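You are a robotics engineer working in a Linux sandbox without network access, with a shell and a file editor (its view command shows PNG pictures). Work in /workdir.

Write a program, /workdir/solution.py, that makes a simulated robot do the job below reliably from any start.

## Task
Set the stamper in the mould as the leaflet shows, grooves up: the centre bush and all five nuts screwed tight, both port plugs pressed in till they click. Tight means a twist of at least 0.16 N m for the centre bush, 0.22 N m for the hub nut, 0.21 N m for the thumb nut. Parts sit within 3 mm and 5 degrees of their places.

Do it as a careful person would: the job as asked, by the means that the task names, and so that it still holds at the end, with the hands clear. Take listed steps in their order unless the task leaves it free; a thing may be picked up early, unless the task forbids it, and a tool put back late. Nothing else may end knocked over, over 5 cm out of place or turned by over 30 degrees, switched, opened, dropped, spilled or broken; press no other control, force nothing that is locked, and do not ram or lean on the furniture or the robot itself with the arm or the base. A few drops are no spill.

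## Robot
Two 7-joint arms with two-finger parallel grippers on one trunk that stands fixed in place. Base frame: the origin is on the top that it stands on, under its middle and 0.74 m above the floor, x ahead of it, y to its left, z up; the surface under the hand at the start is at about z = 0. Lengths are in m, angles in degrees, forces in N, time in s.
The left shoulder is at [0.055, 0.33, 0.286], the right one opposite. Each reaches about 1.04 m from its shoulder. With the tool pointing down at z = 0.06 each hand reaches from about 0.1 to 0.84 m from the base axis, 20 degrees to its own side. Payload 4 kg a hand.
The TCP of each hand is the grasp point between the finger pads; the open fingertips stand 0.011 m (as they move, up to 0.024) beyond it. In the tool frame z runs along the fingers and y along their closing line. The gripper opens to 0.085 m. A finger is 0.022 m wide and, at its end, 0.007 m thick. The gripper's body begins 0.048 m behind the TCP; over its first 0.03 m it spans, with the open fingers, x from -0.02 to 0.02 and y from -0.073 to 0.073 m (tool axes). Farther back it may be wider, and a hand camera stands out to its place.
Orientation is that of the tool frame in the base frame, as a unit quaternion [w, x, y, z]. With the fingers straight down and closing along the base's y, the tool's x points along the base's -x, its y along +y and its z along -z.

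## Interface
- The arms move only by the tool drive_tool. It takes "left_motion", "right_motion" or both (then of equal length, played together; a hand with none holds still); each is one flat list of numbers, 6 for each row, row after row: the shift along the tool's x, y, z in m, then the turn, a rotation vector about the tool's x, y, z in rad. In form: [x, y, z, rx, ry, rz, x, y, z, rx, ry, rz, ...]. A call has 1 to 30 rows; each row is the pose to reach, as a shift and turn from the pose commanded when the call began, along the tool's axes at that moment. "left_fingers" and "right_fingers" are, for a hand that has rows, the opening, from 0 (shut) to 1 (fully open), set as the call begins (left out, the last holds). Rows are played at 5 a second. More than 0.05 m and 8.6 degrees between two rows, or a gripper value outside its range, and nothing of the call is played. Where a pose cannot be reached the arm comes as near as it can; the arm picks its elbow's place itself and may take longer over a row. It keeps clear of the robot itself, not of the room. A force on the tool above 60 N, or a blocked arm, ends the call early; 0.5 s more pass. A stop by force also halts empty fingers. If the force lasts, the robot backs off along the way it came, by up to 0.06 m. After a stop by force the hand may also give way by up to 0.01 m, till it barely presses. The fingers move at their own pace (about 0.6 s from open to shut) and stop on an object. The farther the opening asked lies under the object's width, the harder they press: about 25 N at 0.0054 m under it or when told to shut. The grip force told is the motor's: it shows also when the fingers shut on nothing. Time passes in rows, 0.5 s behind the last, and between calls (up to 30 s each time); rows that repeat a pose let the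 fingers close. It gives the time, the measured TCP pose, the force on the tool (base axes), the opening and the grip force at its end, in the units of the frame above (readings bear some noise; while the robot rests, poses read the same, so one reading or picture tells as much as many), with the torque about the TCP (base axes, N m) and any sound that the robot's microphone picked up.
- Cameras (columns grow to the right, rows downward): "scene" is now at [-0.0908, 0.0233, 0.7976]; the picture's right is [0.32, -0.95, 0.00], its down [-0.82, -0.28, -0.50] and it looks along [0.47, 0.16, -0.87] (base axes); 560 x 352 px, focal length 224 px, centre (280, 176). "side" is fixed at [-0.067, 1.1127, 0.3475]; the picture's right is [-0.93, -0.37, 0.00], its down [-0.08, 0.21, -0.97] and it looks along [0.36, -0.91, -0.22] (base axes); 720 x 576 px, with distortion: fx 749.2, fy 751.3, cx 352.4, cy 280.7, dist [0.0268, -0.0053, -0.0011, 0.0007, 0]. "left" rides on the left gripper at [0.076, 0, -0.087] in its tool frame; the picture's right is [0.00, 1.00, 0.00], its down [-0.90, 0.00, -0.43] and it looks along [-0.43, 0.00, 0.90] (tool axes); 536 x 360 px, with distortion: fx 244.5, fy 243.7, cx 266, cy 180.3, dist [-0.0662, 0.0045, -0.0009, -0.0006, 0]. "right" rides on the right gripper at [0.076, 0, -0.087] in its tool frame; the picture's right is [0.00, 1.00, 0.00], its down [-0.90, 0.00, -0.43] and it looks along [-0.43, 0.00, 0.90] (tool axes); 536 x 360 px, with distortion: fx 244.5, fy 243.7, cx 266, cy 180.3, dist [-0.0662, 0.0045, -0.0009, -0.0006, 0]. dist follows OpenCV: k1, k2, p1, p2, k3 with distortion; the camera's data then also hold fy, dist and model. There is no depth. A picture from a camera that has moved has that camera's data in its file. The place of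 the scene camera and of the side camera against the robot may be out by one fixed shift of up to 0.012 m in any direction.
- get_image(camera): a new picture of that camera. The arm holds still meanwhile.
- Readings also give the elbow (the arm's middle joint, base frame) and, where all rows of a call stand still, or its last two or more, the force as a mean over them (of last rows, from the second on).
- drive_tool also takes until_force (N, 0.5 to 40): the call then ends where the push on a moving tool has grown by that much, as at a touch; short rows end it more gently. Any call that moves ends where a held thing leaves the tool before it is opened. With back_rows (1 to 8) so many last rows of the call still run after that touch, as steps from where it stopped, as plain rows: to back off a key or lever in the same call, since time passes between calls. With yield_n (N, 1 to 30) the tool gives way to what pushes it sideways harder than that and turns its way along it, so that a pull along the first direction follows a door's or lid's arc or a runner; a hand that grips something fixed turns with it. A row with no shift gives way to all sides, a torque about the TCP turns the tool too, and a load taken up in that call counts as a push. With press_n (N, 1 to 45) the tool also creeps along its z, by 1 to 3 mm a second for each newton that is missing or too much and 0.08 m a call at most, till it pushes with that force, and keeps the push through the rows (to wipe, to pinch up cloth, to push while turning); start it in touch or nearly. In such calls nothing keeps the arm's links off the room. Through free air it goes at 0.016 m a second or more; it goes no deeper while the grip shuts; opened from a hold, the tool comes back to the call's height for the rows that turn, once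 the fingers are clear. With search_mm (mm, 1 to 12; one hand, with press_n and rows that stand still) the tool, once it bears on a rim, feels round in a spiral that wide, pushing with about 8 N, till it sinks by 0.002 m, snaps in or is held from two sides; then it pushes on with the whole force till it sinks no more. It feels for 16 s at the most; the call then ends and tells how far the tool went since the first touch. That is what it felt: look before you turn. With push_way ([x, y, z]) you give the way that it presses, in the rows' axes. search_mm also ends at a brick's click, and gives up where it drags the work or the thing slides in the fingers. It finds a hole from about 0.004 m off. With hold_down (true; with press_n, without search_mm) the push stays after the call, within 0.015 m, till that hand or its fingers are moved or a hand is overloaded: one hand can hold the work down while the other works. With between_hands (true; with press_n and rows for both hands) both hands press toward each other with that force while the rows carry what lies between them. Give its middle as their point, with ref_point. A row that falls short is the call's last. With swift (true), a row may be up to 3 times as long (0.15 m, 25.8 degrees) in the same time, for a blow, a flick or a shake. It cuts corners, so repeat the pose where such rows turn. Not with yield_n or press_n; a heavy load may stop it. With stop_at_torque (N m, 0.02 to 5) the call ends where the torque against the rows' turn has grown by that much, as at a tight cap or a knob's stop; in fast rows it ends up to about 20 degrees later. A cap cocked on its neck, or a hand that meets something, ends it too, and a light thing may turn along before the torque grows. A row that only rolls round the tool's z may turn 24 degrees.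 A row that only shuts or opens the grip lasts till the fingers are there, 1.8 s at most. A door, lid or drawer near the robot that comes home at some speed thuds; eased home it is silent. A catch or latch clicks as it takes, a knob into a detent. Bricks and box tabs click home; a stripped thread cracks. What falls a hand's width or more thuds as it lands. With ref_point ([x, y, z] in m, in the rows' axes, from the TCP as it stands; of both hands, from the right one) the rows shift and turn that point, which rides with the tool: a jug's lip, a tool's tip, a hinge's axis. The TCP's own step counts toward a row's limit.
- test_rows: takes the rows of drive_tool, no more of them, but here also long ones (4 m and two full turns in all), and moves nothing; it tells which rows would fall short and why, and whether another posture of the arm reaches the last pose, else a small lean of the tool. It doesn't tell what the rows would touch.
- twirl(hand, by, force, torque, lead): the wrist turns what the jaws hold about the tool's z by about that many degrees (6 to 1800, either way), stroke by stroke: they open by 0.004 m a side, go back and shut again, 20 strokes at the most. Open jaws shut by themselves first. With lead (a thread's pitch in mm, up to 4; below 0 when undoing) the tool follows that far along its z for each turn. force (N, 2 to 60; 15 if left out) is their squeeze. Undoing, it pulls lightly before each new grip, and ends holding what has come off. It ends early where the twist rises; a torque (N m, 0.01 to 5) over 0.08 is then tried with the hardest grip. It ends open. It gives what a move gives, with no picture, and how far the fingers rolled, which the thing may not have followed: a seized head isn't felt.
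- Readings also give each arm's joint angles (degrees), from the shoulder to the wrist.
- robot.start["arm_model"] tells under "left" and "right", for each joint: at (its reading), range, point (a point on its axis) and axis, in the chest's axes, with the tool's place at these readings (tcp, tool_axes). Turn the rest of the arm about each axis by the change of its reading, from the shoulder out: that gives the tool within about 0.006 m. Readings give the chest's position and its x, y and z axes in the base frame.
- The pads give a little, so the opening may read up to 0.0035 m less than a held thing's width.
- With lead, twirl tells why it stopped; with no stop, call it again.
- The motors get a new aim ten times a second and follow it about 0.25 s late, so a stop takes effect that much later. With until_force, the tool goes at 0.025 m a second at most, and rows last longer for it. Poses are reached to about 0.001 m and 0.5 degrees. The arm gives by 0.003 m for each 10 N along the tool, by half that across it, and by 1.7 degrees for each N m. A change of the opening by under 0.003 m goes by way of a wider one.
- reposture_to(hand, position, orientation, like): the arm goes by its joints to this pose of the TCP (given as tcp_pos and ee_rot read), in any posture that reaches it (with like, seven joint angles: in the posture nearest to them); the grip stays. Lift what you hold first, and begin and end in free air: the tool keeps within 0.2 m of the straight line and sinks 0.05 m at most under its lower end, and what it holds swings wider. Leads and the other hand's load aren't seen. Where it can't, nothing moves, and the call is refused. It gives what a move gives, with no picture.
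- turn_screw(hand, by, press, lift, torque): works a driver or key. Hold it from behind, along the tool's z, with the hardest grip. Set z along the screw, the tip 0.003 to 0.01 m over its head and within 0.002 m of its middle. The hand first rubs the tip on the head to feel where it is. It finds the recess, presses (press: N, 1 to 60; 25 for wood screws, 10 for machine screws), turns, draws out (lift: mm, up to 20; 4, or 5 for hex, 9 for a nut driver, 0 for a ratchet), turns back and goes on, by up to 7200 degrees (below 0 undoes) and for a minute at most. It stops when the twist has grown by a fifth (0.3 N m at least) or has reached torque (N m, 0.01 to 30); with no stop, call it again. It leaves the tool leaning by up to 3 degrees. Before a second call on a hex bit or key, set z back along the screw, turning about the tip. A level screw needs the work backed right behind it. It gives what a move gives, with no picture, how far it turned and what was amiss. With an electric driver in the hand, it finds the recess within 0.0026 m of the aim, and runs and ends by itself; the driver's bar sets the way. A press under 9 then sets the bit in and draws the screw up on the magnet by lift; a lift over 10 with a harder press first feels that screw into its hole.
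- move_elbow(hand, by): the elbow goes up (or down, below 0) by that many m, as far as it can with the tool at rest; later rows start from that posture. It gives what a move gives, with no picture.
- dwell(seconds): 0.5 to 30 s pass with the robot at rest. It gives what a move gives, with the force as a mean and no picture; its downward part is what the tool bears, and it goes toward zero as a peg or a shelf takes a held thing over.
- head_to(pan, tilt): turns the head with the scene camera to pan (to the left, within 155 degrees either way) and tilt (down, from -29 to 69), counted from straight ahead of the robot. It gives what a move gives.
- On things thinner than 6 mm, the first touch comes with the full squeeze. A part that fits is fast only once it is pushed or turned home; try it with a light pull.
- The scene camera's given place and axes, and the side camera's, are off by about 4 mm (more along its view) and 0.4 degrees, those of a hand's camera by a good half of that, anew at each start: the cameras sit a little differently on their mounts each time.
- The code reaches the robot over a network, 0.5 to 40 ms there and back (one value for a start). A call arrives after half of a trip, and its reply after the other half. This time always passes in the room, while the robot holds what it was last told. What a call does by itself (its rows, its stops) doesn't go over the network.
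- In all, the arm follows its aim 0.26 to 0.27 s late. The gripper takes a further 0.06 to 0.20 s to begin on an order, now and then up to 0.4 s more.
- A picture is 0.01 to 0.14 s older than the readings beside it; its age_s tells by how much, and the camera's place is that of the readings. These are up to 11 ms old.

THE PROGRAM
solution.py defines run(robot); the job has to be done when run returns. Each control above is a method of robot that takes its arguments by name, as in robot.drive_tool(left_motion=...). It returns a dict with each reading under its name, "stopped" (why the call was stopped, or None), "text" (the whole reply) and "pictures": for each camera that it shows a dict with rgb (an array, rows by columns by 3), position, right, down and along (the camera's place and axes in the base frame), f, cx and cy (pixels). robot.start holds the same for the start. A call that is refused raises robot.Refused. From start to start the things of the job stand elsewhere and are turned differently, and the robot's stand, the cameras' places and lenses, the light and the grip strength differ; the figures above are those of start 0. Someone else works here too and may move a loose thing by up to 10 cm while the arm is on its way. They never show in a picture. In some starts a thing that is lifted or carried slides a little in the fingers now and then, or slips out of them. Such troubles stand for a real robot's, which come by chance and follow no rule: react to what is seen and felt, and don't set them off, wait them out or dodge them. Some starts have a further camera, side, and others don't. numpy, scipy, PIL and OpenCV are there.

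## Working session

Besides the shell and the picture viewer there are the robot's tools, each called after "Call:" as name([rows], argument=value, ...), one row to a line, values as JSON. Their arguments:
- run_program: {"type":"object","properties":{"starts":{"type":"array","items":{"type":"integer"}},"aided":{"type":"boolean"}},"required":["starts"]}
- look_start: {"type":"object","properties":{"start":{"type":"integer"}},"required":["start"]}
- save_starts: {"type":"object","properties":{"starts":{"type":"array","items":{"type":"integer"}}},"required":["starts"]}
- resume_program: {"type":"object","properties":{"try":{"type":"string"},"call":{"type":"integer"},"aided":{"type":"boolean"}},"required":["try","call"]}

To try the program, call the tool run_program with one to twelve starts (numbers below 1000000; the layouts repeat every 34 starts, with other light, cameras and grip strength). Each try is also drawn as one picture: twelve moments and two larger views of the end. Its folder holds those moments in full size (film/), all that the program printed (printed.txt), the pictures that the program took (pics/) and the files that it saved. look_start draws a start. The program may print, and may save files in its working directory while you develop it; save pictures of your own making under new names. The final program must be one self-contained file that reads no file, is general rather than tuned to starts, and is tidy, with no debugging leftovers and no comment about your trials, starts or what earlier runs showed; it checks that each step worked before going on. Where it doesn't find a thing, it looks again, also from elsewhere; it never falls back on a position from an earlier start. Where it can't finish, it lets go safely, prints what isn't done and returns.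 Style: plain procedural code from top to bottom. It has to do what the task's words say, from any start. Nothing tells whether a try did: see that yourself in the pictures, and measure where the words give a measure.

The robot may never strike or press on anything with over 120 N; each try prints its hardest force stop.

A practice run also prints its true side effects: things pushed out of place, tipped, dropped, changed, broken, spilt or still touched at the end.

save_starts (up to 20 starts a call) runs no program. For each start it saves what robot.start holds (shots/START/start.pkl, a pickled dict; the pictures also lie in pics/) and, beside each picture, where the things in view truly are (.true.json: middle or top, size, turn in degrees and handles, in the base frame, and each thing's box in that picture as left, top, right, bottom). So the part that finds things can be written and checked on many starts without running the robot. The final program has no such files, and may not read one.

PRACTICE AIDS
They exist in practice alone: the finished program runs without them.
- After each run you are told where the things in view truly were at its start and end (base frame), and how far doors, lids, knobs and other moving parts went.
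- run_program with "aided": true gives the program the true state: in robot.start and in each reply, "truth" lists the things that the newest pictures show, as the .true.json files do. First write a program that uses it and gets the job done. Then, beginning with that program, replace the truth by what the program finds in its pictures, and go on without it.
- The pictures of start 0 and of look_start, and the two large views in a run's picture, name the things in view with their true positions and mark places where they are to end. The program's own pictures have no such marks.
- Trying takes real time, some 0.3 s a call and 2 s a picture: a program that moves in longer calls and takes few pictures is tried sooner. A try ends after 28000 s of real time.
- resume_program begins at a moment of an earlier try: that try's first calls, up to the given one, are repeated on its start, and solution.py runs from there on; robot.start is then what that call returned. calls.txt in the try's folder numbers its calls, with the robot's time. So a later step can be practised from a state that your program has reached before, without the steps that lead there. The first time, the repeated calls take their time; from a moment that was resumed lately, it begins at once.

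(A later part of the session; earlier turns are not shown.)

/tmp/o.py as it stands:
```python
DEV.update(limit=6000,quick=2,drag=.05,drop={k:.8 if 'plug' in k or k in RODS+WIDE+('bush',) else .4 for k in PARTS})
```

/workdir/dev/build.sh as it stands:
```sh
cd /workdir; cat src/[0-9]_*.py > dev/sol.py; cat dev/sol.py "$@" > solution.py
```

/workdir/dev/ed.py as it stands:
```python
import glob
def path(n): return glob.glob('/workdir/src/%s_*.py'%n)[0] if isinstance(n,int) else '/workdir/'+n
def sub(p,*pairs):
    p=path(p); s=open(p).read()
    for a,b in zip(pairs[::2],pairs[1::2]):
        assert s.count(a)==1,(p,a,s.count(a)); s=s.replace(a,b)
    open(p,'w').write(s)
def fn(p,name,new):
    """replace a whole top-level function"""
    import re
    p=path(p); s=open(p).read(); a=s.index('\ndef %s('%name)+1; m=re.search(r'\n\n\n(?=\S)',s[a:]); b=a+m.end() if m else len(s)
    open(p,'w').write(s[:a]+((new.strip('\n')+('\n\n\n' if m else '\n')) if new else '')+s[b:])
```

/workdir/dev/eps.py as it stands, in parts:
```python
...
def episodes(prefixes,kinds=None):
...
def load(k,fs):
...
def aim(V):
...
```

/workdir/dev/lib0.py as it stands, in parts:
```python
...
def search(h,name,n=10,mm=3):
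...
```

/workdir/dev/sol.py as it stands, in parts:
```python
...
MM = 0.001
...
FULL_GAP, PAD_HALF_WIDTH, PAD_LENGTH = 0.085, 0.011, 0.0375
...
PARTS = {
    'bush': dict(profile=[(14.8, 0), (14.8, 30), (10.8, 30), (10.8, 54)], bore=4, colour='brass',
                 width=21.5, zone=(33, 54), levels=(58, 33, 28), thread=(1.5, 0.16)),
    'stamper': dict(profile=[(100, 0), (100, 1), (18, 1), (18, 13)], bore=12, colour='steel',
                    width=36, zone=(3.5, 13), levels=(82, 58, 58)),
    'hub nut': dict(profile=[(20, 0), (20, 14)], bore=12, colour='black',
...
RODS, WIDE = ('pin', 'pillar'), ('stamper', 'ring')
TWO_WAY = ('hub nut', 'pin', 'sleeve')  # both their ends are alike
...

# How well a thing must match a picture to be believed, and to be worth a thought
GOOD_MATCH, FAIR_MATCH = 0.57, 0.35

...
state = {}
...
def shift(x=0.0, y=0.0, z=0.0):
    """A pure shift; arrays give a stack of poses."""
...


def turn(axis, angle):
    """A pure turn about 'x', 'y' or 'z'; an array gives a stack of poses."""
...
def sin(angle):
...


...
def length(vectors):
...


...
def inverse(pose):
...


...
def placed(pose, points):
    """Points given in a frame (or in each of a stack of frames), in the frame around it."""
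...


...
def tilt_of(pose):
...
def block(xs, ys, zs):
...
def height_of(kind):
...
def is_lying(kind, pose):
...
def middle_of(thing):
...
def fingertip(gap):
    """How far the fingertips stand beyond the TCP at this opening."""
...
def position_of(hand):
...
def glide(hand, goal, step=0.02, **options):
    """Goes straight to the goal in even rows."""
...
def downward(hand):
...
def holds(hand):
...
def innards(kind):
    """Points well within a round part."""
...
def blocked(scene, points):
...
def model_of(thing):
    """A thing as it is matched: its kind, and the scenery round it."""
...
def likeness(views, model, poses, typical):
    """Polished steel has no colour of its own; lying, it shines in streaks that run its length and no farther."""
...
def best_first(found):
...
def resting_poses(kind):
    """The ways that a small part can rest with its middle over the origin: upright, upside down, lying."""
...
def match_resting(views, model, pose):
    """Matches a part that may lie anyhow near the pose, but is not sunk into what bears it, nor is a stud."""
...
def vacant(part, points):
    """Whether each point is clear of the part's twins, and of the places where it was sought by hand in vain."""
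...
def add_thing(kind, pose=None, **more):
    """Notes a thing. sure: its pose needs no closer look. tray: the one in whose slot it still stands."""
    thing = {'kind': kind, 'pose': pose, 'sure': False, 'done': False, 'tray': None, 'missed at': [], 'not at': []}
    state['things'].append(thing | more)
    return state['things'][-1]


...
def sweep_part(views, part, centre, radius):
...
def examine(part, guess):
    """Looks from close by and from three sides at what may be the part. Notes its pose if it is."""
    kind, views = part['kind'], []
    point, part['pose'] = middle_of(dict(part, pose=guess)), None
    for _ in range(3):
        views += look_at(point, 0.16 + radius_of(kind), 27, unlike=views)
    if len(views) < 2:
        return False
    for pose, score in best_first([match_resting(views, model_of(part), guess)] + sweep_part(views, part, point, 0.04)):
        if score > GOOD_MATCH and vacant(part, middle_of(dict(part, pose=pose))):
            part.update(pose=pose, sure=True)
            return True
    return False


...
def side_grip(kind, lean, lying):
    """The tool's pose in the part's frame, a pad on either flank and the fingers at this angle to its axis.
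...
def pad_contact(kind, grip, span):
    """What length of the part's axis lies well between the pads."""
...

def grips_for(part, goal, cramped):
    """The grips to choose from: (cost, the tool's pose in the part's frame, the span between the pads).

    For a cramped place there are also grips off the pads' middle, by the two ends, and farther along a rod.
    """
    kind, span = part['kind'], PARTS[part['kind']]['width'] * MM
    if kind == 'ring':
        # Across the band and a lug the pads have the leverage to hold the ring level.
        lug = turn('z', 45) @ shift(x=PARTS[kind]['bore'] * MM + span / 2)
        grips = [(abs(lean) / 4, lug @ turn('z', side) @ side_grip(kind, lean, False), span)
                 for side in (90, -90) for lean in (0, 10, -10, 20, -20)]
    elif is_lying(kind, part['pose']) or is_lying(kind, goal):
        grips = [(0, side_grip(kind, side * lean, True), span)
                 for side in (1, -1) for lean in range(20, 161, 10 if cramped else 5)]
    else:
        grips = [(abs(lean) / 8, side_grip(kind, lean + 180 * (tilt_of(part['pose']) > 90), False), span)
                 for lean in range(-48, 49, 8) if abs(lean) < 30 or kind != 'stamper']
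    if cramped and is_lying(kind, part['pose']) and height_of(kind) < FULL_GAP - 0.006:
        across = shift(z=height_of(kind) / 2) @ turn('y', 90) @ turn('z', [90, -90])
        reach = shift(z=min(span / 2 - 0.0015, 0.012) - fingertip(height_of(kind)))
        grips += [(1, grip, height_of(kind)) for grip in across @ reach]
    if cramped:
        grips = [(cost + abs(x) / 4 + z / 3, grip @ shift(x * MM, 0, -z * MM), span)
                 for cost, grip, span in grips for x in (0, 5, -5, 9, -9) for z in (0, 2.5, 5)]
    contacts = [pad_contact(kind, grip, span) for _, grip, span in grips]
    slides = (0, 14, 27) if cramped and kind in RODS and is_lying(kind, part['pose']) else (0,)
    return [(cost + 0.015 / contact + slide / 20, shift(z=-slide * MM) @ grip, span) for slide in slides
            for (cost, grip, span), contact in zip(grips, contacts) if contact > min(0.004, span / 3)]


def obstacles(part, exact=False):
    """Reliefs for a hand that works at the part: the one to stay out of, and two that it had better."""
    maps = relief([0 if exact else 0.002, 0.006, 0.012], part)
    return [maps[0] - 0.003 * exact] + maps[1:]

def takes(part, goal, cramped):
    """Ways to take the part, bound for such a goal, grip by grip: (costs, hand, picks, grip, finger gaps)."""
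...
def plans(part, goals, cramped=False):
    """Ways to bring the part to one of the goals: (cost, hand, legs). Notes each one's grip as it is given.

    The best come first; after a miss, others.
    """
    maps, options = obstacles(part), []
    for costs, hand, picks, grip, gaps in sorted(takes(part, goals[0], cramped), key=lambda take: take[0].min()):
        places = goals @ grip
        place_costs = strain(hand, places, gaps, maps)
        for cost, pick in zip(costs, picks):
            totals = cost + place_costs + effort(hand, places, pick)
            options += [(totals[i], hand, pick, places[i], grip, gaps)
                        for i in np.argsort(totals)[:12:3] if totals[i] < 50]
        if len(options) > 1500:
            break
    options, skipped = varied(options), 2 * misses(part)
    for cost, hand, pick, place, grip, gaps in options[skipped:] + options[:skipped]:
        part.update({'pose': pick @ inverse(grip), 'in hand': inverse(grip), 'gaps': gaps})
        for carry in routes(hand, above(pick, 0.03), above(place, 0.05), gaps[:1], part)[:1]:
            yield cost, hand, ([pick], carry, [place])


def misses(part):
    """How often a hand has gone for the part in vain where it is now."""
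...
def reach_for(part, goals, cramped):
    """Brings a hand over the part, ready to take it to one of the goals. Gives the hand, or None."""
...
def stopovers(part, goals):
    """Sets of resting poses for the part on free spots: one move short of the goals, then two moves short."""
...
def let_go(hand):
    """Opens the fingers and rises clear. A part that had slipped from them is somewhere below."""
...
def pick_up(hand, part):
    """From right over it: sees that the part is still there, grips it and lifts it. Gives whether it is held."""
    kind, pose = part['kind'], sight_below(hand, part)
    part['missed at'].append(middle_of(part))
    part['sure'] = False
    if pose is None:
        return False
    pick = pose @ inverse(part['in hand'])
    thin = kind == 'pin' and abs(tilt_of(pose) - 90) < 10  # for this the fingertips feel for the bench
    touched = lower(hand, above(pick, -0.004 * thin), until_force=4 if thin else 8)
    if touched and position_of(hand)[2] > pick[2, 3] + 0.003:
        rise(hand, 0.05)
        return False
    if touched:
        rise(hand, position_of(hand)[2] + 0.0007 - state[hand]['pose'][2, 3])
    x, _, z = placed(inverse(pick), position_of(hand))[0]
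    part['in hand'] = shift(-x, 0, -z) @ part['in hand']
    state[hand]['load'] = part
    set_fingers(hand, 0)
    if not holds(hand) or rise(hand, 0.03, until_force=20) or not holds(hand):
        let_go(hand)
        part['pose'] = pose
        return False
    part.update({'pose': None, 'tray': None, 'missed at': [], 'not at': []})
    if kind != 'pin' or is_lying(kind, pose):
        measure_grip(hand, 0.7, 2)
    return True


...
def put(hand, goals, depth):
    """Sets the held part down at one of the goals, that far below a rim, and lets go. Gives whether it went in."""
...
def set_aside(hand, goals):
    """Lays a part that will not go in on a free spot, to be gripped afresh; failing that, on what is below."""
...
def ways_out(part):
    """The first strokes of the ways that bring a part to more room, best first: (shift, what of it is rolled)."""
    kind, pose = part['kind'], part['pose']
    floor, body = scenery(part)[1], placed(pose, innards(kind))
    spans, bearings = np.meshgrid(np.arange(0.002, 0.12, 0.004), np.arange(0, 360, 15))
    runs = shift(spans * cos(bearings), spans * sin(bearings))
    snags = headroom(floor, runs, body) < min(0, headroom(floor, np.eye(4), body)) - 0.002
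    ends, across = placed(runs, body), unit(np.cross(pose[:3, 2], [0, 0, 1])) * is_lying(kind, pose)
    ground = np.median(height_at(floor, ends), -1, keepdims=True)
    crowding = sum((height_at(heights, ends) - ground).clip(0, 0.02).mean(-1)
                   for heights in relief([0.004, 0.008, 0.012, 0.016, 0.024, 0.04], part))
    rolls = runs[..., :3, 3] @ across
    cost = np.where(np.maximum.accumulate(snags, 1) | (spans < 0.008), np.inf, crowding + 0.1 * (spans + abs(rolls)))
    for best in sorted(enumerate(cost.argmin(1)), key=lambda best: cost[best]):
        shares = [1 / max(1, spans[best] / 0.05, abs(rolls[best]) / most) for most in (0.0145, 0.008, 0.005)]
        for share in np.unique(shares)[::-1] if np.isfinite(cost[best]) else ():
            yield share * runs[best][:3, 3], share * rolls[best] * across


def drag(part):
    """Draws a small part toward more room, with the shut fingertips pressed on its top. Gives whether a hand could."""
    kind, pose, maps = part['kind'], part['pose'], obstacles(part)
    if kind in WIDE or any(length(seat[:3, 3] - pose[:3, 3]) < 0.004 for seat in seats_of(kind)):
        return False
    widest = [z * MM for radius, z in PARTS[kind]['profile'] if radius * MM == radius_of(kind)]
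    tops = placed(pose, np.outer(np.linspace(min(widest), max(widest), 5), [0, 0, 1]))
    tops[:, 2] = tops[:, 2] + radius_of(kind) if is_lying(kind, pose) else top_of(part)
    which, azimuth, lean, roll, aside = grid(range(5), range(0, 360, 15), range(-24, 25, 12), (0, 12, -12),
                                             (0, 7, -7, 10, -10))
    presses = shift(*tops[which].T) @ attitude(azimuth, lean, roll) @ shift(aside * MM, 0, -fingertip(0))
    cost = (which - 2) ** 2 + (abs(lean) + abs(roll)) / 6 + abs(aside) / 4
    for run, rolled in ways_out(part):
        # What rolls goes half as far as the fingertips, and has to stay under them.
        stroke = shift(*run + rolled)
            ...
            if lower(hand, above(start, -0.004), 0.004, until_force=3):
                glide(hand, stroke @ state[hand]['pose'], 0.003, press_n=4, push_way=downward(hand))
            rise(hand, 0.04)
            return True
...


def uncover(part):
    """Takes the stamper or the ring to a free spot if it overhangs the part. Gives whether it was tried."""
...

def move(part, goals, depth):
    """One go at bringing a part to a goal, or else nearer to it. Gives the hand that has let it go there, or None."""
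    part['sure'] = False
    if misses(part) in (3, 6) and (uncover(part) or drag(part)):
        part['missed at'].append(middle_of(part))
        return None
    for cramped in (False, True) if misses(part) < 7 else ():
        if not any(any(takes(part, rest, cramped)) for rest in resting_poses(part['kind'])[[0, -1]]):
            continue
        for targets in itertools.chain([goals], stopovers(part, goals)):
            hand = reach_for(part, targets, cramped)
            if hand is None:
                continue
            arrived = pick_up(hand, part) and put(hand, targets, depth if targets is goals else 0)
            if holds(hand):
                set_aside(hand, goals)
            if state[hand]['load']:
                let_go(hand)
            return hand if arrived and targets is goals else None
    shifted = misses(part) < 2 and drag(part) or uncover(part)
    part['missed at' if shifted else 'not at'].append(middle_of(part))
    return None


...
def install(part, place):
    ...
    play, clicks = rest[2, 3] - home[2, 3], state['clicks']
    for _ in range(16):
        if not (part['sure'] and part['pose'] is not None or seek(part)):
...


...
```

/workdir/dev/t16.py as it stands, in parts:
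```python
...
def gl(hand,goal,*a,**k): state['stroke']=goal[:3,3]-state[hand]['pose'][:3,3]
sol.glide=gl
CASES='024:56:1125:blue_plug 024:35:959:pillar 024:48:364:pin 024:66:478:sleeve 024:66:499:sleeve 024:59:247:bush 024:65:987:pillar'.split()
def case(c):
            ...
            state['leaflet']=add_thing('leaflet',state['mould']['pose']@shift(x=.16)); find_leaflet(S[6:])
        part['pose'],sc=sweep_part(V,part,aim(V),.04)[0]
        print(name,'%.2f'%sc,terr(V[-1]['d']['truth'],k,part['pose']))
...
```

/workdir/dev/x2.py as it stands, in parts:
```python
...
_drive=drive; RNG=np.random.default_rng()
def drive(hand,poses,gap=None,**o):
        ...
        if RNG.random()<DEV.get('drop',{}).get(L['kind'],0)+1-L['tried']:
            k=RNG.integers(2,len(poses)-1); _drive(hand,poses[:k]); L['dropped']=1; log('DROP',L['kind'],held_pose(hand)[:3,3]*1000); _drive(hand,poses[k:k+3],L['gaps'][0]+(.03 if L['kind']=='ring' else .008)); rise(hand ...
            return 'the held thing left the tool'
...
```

```bash
cd /workdir; python3 - <<'E'
import sys; sys.path.insert(0,'dev')
from ed import *
sub(1,'''# How well a thing must match a picture to be believed, and to be worth a thought
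GOOD_MATCH, FAIR_MATCH = 0.57, 0.35''','''# How well a thing must match a picture to be beyond doubt, to be believed, and to be worth a thought
CLEAR_MATCH, GOOD_MATCH, FAIR_MATCH = 0.7, 0.57, 0.35''')
s=open(path(3)).read()+'''

def sweep_tumbled(views, part, point):
    """The likeliest poses of a small part that is propped or wedged anyhow, its middle near the point."""
    model, found = model_of(part), []
    middles = shift(*(block(*[np.arange(-9, 10, 3)] * 3) + point).T)
    for tilt in range(15, 90 if part['kind'] in TWO_WAY else 180, 15):
        for yaw in np.linspace(0, 360, int(24 * sin(tilt)) + 1, endpoint=False):
            poses = middles @ turn('z', yaw) @ turn('y', tilt) @ shift(z=-height_of(part['kind']) / 2)
            scores = likeness(views, model, poses, poses[len(poses) // 2])
            found.append((poses[scores.argmax()], scores.max()))
    return [match_resting(views, model, pose) for pose, _ in best_first(found)[:5]]
'''
open(path(3),'w').write(s)
sub(4,'''    for pose, score in best_first([match_resting(views, model_of(part), guess)] + sweep_part(views, part, point, 0.04)):
        if score > GOOD_MATCH and vacant(part, middle_of(dict(part, pose=pose))):
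            part.update(pose=pose, sure=True)
''','''    found = best_first([match_resting(views, model_of(part), guess)] + sweep_part(views, part, point, 0.04))
    if kind not in WIDE and FAIR_MATCH < found[0][1] < CLEAR_MATCH:
        found += sweep_tumbled(views, part, middle_of(dict(part, pose=found[0][0])))
    for pose, score in best_first(found):
        if score > GOOD_MATCH and vacant(part, middle_of(dict(part, pose=pose))):
            part.update(pose=pose, sure=True, score=score)
''',"'sure': False, 'done': False, 'tray': None, 'missed at': [], 'not at': []}","'sure': False, 'score': 1, 'done': False, 'tray': None,\n             'missed at': [], 'not at': []}")
E
sh dev/build.sh; cd dev; cat > t20.py <<'E'
# effect of sweep_tumbled on examine episodes with middling scores
from eps import *
o=dict(a.split('=') for a in sys.argv[1:] if '=' in a); j=0
for name,k,w,fs,st in episodes([a for a in sys.argv[1:] if '=' not in a]):
    if w!='examine' or k in WIDE or not fs: continue
    r,s,n=name.split(':'); m=re.search(r'sweep_part -> .* #%s .*? (-?\d\.\d\d)/'%n,open(f'/workdir/runs/{r}_start{s}/log.txt').read())
    if not m or not .33<float(m[1])<.72: continue
    j+=1
    if 'h' in o and j%2!=int(o['h']): continue
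    V,part,T=load(k,fs); R=sweep_part(V,part,aim(V),.04)
    if not R or not FAIR_MATCH<R[0][1]<CLEAR_MATCH: continue
    t=time.time(); Q=best_first(sweep_tumbled(V,part,middle_of(dict(part,pose=R[0][0]))))
    def e(P): x=min(T,key=lambda x:length(x['centre']-middle_of(dict(kind=k,pose=P))),default=None); return 'e%.0f t%.0f/%s'%(1000*length(x['centre']-middle_of(dict(kind=k,pose=P))),tilt_of(P),x['tilt']) if x else '-'
    print(name[1:],k,'%.2f'%R[0][1],e(R[0][0]),'> %.2f'%Q[0][1],e(Q[0][0]),'%.0fs'%(time.time()-t),'*'*int(Q[0][1]>max(.55,R[0][1]+.02)),flush=True)
E
timeout 570 python3 t20.py 026 024 h=0 > /tmp/a.txt 2>&1 & timeout 570 python3 t20.py 026 024 h=1 > /tmp/b.txt 2>&1; wait; cat /tmp/a.txt /tmp/b.txt | wc -l; cat /tmp/a.txt /tmp/b.txt | grep "\*\|Error" | sort
```

```text
58
24:35:1139 pillar 0.62 e16 t90/90 > 0.89 e2 t88/90 4s *
24:35:968 pillar 0.61 e16 t90/90 > 0.82 e5 t91/90 5s *
24:35:989 pillar 0.54 e18 t91/90 > 0.64 e5 t85/90 5s *
24:42:1011 red plug 0.49 e119 t71/90 > 0.66 e119 t37/90 2s *
24:48:302 pin 0.38 e19 t90/90 > 0.59 e4 t82/90 1s *
24:48:373 pin 0.67 e9 t90/90 > 0.74 e8 t61/90 1s *
24:48:399 pin 0.61 e10 t90/90 > 0.71 e6 t73/90 1s *
24:48:408 pin 0.62 e4 t90/90 > 0.72 e7 t60/90 1s *
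24:56:1053 blue plug 0.44 - > 0.80 - 3s *
24:56:1134 blue plug 0.44 - > 0.80 - 2s *
24:56:1249 blue plug 0.37 - > 0.60 - 2s *
24:56:1264 blue plug 0.43 - > 0.65 - 3s *
24:56:956 red plug 0.47 e108 t8/0 > 0.60 e107 t42/0 2s *
24:65:406 pin 0.49 e20 t90/90 > 0.61 e12 t79/90 1s *
24:65:812 thumb nut 0.49 e5 t69/90 > 0.67 e4 t102/90 3s *
24:66:508 sleeve 0.36 e9 t89/90 > 0.69 e3 t81/90 1s *
24:66:709 sleeve 0.40 e182 t6/90 > 0.59 e173 t55/90 1s *
24:66:718 sleeve 0.49 e15 t89/90 > 0.64 e7 t66/90 1s *
26:69:434 sleeve 0.51 e12 t89/38 > 0.78 e1 t38/38 1s *
26:69:467 sleeve 0.54 e14 t80/38 > 0.80 e1 t37/38 1s *
26:69:620 sleeve 0.41 e8 t87/38 > 0.79 e1 t38/38 1s *
26:71:594 pillar 0.60 e14 t90/90 > 0.80 e1 t89/90 4s *
26:73:284 hub nut 0.52 e6 t12/123 > 0.80 e1 t58/123 1s *
26:73:431 hub nut 0.43 e340 t80/123 > 0.63 e331 t17/123 1s *
26:73:477 hub nut 0.39 e261 t5/123 > 0.65 e252 t24/123 1s *
26:73:632 hub nut 0.51 e8 t9/123 > 0.83 e1 t57/123 1s *
26:74:224 hub nut 0.55 e94 t5/0 > 0.80 e97 t13/0 1s *
26:74:433 pin 0.65 e2 t89/90 > 0.70 e6 t83/90 1s *
26:74:466 pin 0.56 e8 t71/113 > 0.69 e1 t67/113 2s *
26:75:669 thumb nut 0.44 e6 t70/90 > 0.89 e1 t91/90 3s *
26:76:423 sleeve 0.41 e197 t7/90 > 0.59 e204 t79/90 1s *
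26:76:993 pillar 0.54 e6 t61/119 > 0.70 e1 t119/119 5s *
```

```bash
cd /workdir; python3 - <<'E'
import sys; sys.path.insert(0,'dev')
from ed import *
fn(3,'sweep_tumbled','''
def sweep_tumbled(views, part, point):
    """The likeliest poses of a small part that is propped or wedged anyhow, its middle near the point.

    With such freedom a match comes more easily, so it counts for less; the less, the more it is within other things.
    """
    model = kind, scene = model_of(part)
    middles, found = shift(*(block(*[np.arange(-9, 10, 3)] * 3) + point).T), []
    for tilt in range(15, 91 if kind in TWO_WAY else 180, 15):
        for yaw in np.linspace(0, 360, int(24 * sin(tilt)) + 1, endpoint=False):
            poses = middles @ turn('z', yaw) @ turn('y', tilt) @ shift(z=-height_of(kind) / 2)
            scores = likeness(views, model, poses, poses[len(poses) // 2])
            found.append((poses[scores.argmax()], scores.max()))
    found = [match_resting(views, model, pose) for pose, _ in best_first(found)[:5]]
    return [(pose, score - 0.1 - blocked(scene, placed(pose, innards(kind))).mean()) for pose, score in found]
''')
E
sh dev/build.sh; cd dev; timeout 570 python3 t20.py 026 024 h=0 > /tmp/a.txt 2>&1 & timeout 570 python3 t20.py 026 024 h=1 > /tmp/b.txt 2>&1; wait; cat /tmp/a.txt /tmp/b.txt | grep "\*\|Error" | sort
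```

```text
24:35:1139 pillar 0.62 e16 t90/90 > 0.79 e2 t88/90 5s *
24:35:968 pillar 0.61 e16 t90/90 > 0.68 e5 t91/90 5s *
24:56:1053 blue plug 0.44 - > 0.70 - 2s *
24:65:812 thumb nut 0.49 e5 t69/90 > 0.57 e4 t102/90 2s *
24:66:508 sleeve 0.36 e9 t89/90 > 0.74 e3 t84/90 1s *
26:69:434 sleeve 0.51 e12 t89/38 > 0.68 e1 t38/38 1s *
26:69:467 sleeve 0.54 e14 t80/38 > 0.68 e1 t37/38 1s *
26:69:620 sleeve 0.41 e8 t87/38 > 0.68 e1 t38/38 1s *
26:71:594 pillar 0.60 e14 t90/90 > 0.70 e1 t89/90 4s *
26:73:284 hub nut 0.52 e6 t12/123 > 0.70 e1 t58/123 1s *
26:73:632 hub nut 0.51 e8 t9/123 > 0.73 e1 t57/123 2s *
26:74:466 pin 0.56 e8 t71/113 > 0.59 e1 t67/113 2s *
26:75:669 thumb nut 0.44 e6 t70/90 > 0.79 e1 t91/90 3s *
26:76:993 pillar 0.54 e6 t61/119 > 0.60 e1 t119/119 5s *
```

```bash
cd /workdir; python3 - <<'E'
import sys; sys.path.insert(0,'dev')
from ed import *
sub(4,"sure=True, score=score)","sure=True)","'sure': False, 'score': 1, 'done': False, 'tray': None,\n             'missed at'","'sure': False, 'done': False, 'tray': None, 'missed at'")
sub(6,"for _ in range(16):","for _ in range(30):")
fn(5,'grips_for','''
def grips_for(part, goal, cramped):
    """The grips to choose from, best first: (cost, the tool's pose in the part's frame, the span between the pads).

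    For a cramped place there are also grips off the pads' middle, by the two ends, and farther along a rod.
    """
    kind, span = part['kind'], PARTS[part['kind']]['width'] * MM
    lying = is_lying(kind, part['pose'])
    if kind == 'ring':
        # Across the band and a lug the pads have the leverage to hold the ring level.
        lug = turn('z', 45) @ shift(x=PARTS[kind]['bore'] * MM + span / 2)
        grips = [(abs(lean) / 4, lug @ turn('z', side) @ side_grip(kind, lean, False), span)
                 for side in (90, -90) for lean in (0, 10, -10, 20, -20)]
    elif lying or is_lying(kind, goal):
        grips = [(0, side_grip(kind, side * lean, True), span)
                 for side in (1, -1) for lean in range(20, 161, 10 if cramped else 5)]
    else:
        grips = [(abs(lean) / 8, side_grip(kind, lean + 180 * (tilt_of(part['pose']) > 90), False), span)
                 for lean in range(-48, 49, 8) if abs(lean) < 30 or kind != 'stamper']
    if cramped and lying and height_of(kind) < FULL_GAP - 0.006:
        across = shift(z=height_of(kind) / 2) @ turn('y', 90) @ turn('z', [90, -90])
        reach = shift(z=min(span / 2 - 0.0015, 0.012) - fingertip(height_of(kind)))
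        grips += [(1, grip, height_of(kind)) for grip in across @ reach]
    if cramped:
        grips = [(cost + abs(x) / 4 + abs(y) + z / 3, grip @ shift(x * MM, y * MM, -z * MM), span)
                 for cost, grip, span in grips for x in (0, 5, -5, 9, -9) for z in (0, 2.5, 5)
                 # Coming down on a round flank, a finger nudges the part aside.
                 for y in ((0, 4.5, -4.5) if lying and span != height_of(kind) else (0,))]
    contacts = [pad_contact(kind, grip, span) for _, grip, span in grips]
    slides = (0, 14, 27) if cramped and lying and kind in RODS else (0,)
    grips = [(cost + 0.015 / contact + slide / 20, shift(z=-slide * MM) @ grip, span) for slide in slides
             for (cost, grip, span), contact in zip(grips, contacts) if contact > min(0.004, span / 3)]
    return sorted(grips, key=lambda grip: grip[0])
''')
sub(5,"sorted(takes(part, goals[0], cramped), key=lambda take: take[0].min()):","sorted(ways, key=lambda way: way[0].min()):",
"    maps, options = obstacles(part), []\n","    maps, ways, options = obstacles(part), itertools.islice(takes(part, goals[0], cramped), 500), []\n",
'''    x, _, z = placed(inverse(pick), position_of(hand))[0]
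    part['in hand'] = shift(-x, 0, -z) @ part['in hand']
''','''    x, _, z = placed(inverse(pick), position_of(hand))[0]
    y = 0 if kind == 'ring' else middle_of(dict(part, pose=part['in hand']))[1]
    part['in hand'] = shift(-x, -y, -z) @ part['in hand']
''',
"crowding + 0.1 * (spans + abs(rolls)))","crowding)\n    cost += 0.1 * spans + 0.1 * abs(rolls) + 0.3 * abs(runs[..., :3, 3] @ pose[:3, 2])",
'''    for run, rolled in ways_out(part):
''','''    ways, skipped = list(ways_out(part)), 4 * misses(part)
    for run, rolled in ways[skipped:] + ways[:skipped]:
''',
'''                glide(hand, stroke @ state[hand]['pose'], 0.003, press_n=4, push_way=downward(hand))
''','''                drive(hand, [state[hand]['pose']] * 3, press_n=6, push_way=downward(hand))
                glide(hand, stroke @ state[hand]['pose'], 0.003, until_force=15)
''')
fn(5,'move','''
def move(part, goals, depth):
    """One go at bringing a part to a goal, or else nearer to it. Gives the hand that has let it go there, or None."""
    part['sure'], spot, patient = False, middle_of(part), misses(part) < 7
    if misses(part) in (3, 6) and (uncover(part) or drag(part)):
        part['missed at'].append(spot)
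        return None
    for cramped in (False, True) if patient else ():
        if not any(any(takes(part, rest, cramped)) for rest in resting_poses(part['kind'])[[0, -1]]):
            continue
        for targets in itertools.chain([goals], stopovers(part, goals)):
            hand = reach_for(part, targets, cramped)
            if hand is None:
                continue
            arrived = pick_up(hand, part) and put(hand, targets, depth if targets is goals else 0)
            if holds(hand):
                set_aside(hand, goals)
            if state[hand]['load']:
                let_go(hand)
            return hand if arrived and targets is goals else None
    part['missed at' if patient and (drag(part) or uncover(part)) else 'not at'].append(spot)
    return None
''')
sub('dev/t16.py',"sol.glide=gl","sol.glide=gl; sol.drive=lambda *a,**k:None","part['pose'],sc=sweep_part(V,part,aim(V),.04)[0]","R=sweep_part(V,part,aim(V),.04); part['pose'],sc=best_first(R+sweep_tumbled(V,part,middle_of(dict(part,pose=R[0][0]))))[0]")
sub('dev/x2.py',"k=RNG.integers(2,len(poses)-1); _drive(hand,poses[:k]); L","k=RNG.integers(2,len(poses)-1); s=_drive(hand,poses[:k])\n            if s: return s\n            L")
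E
sh dev/build.sh; cd dev; timeout 570 python3 t16.py 026:71:570:pillar 026:69:434:sleeve 026:73:284:hub_nut 026:74:466:pin 024:56:1125:blue_plug > /tmp/a.txt 2>&1 & timeout 570 python3 t16.py 026:71:555:pillar 026:76:993:pillar 1:144 1:382 024:66:499:sleeve 024:48:364:pin > /tmp/b.txt 2>&1; wait; cat /tmp/a.txt /tmp/b.txt
```

```text
026:71:570:pillar rel [-13.15 290.    11.58] axis [ 0.04 -1.   -0.01] NONE 1s [15.  0.] l36 0s 
026:69:434 0.68 [ 0.7 -0.4  0.7] tilt 38/38
026:69:434:sleeve rel [61.9  90.61 45.71] axis [-0.57 -0.23  0.79] NONE 1s [-4. 14.] L19 1s 
026:73:284 0.70 [-0.4  0.2  0.7] tilt 58/123
026:73:284:hub_nut rel [ -38.   -246.4    20.68] axis [0.85 0.05 0.53] R28 1s 
026:74:466 0.59 [ 0.8 -1.  -0. ] tilt 67/113
026:74:466:pin rel [-18.92 -43.96  75.96] axis [0.56 0.73 0.38] r12 0s 
024:56:1125:blue_plug rel [ -65.23 -177.54   10.68] axis [ 0.39 -0.92 -0.01] NONE 0s [-16.  -0.] NONE 0s [-16.  -0.] NONE 0s [-16.  -0.] NONE 0s [-16.  -0.] 
026:71:555 0.75 [1.  0.8 0.1] tilt 90/90
026:71:555:pillar rel [-17.19 295.02  11.06] axis [ 0.04 -1.    0.  ] NONE 1s [15.  0.] L31 1s 
026:76:993 0.60 [ 0.4 -0.   0.9] tilt 119/119
026:76:993:pillar rel [  89.74 -179.35   29.92] axis [-0.06 -0.87 -0.48] r19/10>r35 11s 
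1:144 rel [-39.37 274.26   3.5 ] axis [ 0.22 -0.98  0.  ] Re0/0>r25 15s 
1:382 rel [ -1.21 173.03  11.  ] axis [1.   0.01 0.  ] NONE 1s [-0. 15.] L41 1s 
024:66:499:sleeve rel [-79.69 -63.19  36.51] axis [0.84 0.54 0.01] NONE 1s [-5.  3.] NONE 1s [-6.  6.] NONE 1s [-10.  10.] l40/50>l8 1s 
024:48:364:pin rel [  6.67 103.6   31.14] axis [ 0.94 -0.33  0.  ] NONE 1s [ 4. 14.] r35 0s 
```

```bash
cd /workdir; echo "DEV.update(limit=6000,quick=2,drag=.25,drop={k:.85 if 'plug' in k or k in RODS+WIDE+('bush','hub nut') else .45 for k in PARTS})" > /tmp/o.py; sh dev/build.sh dev/h_base.py dev/x2.py /tmp/o.py; python3 -c "import ast;ast.parse(open('solution.py').read())"
```

```text
(no output)
```

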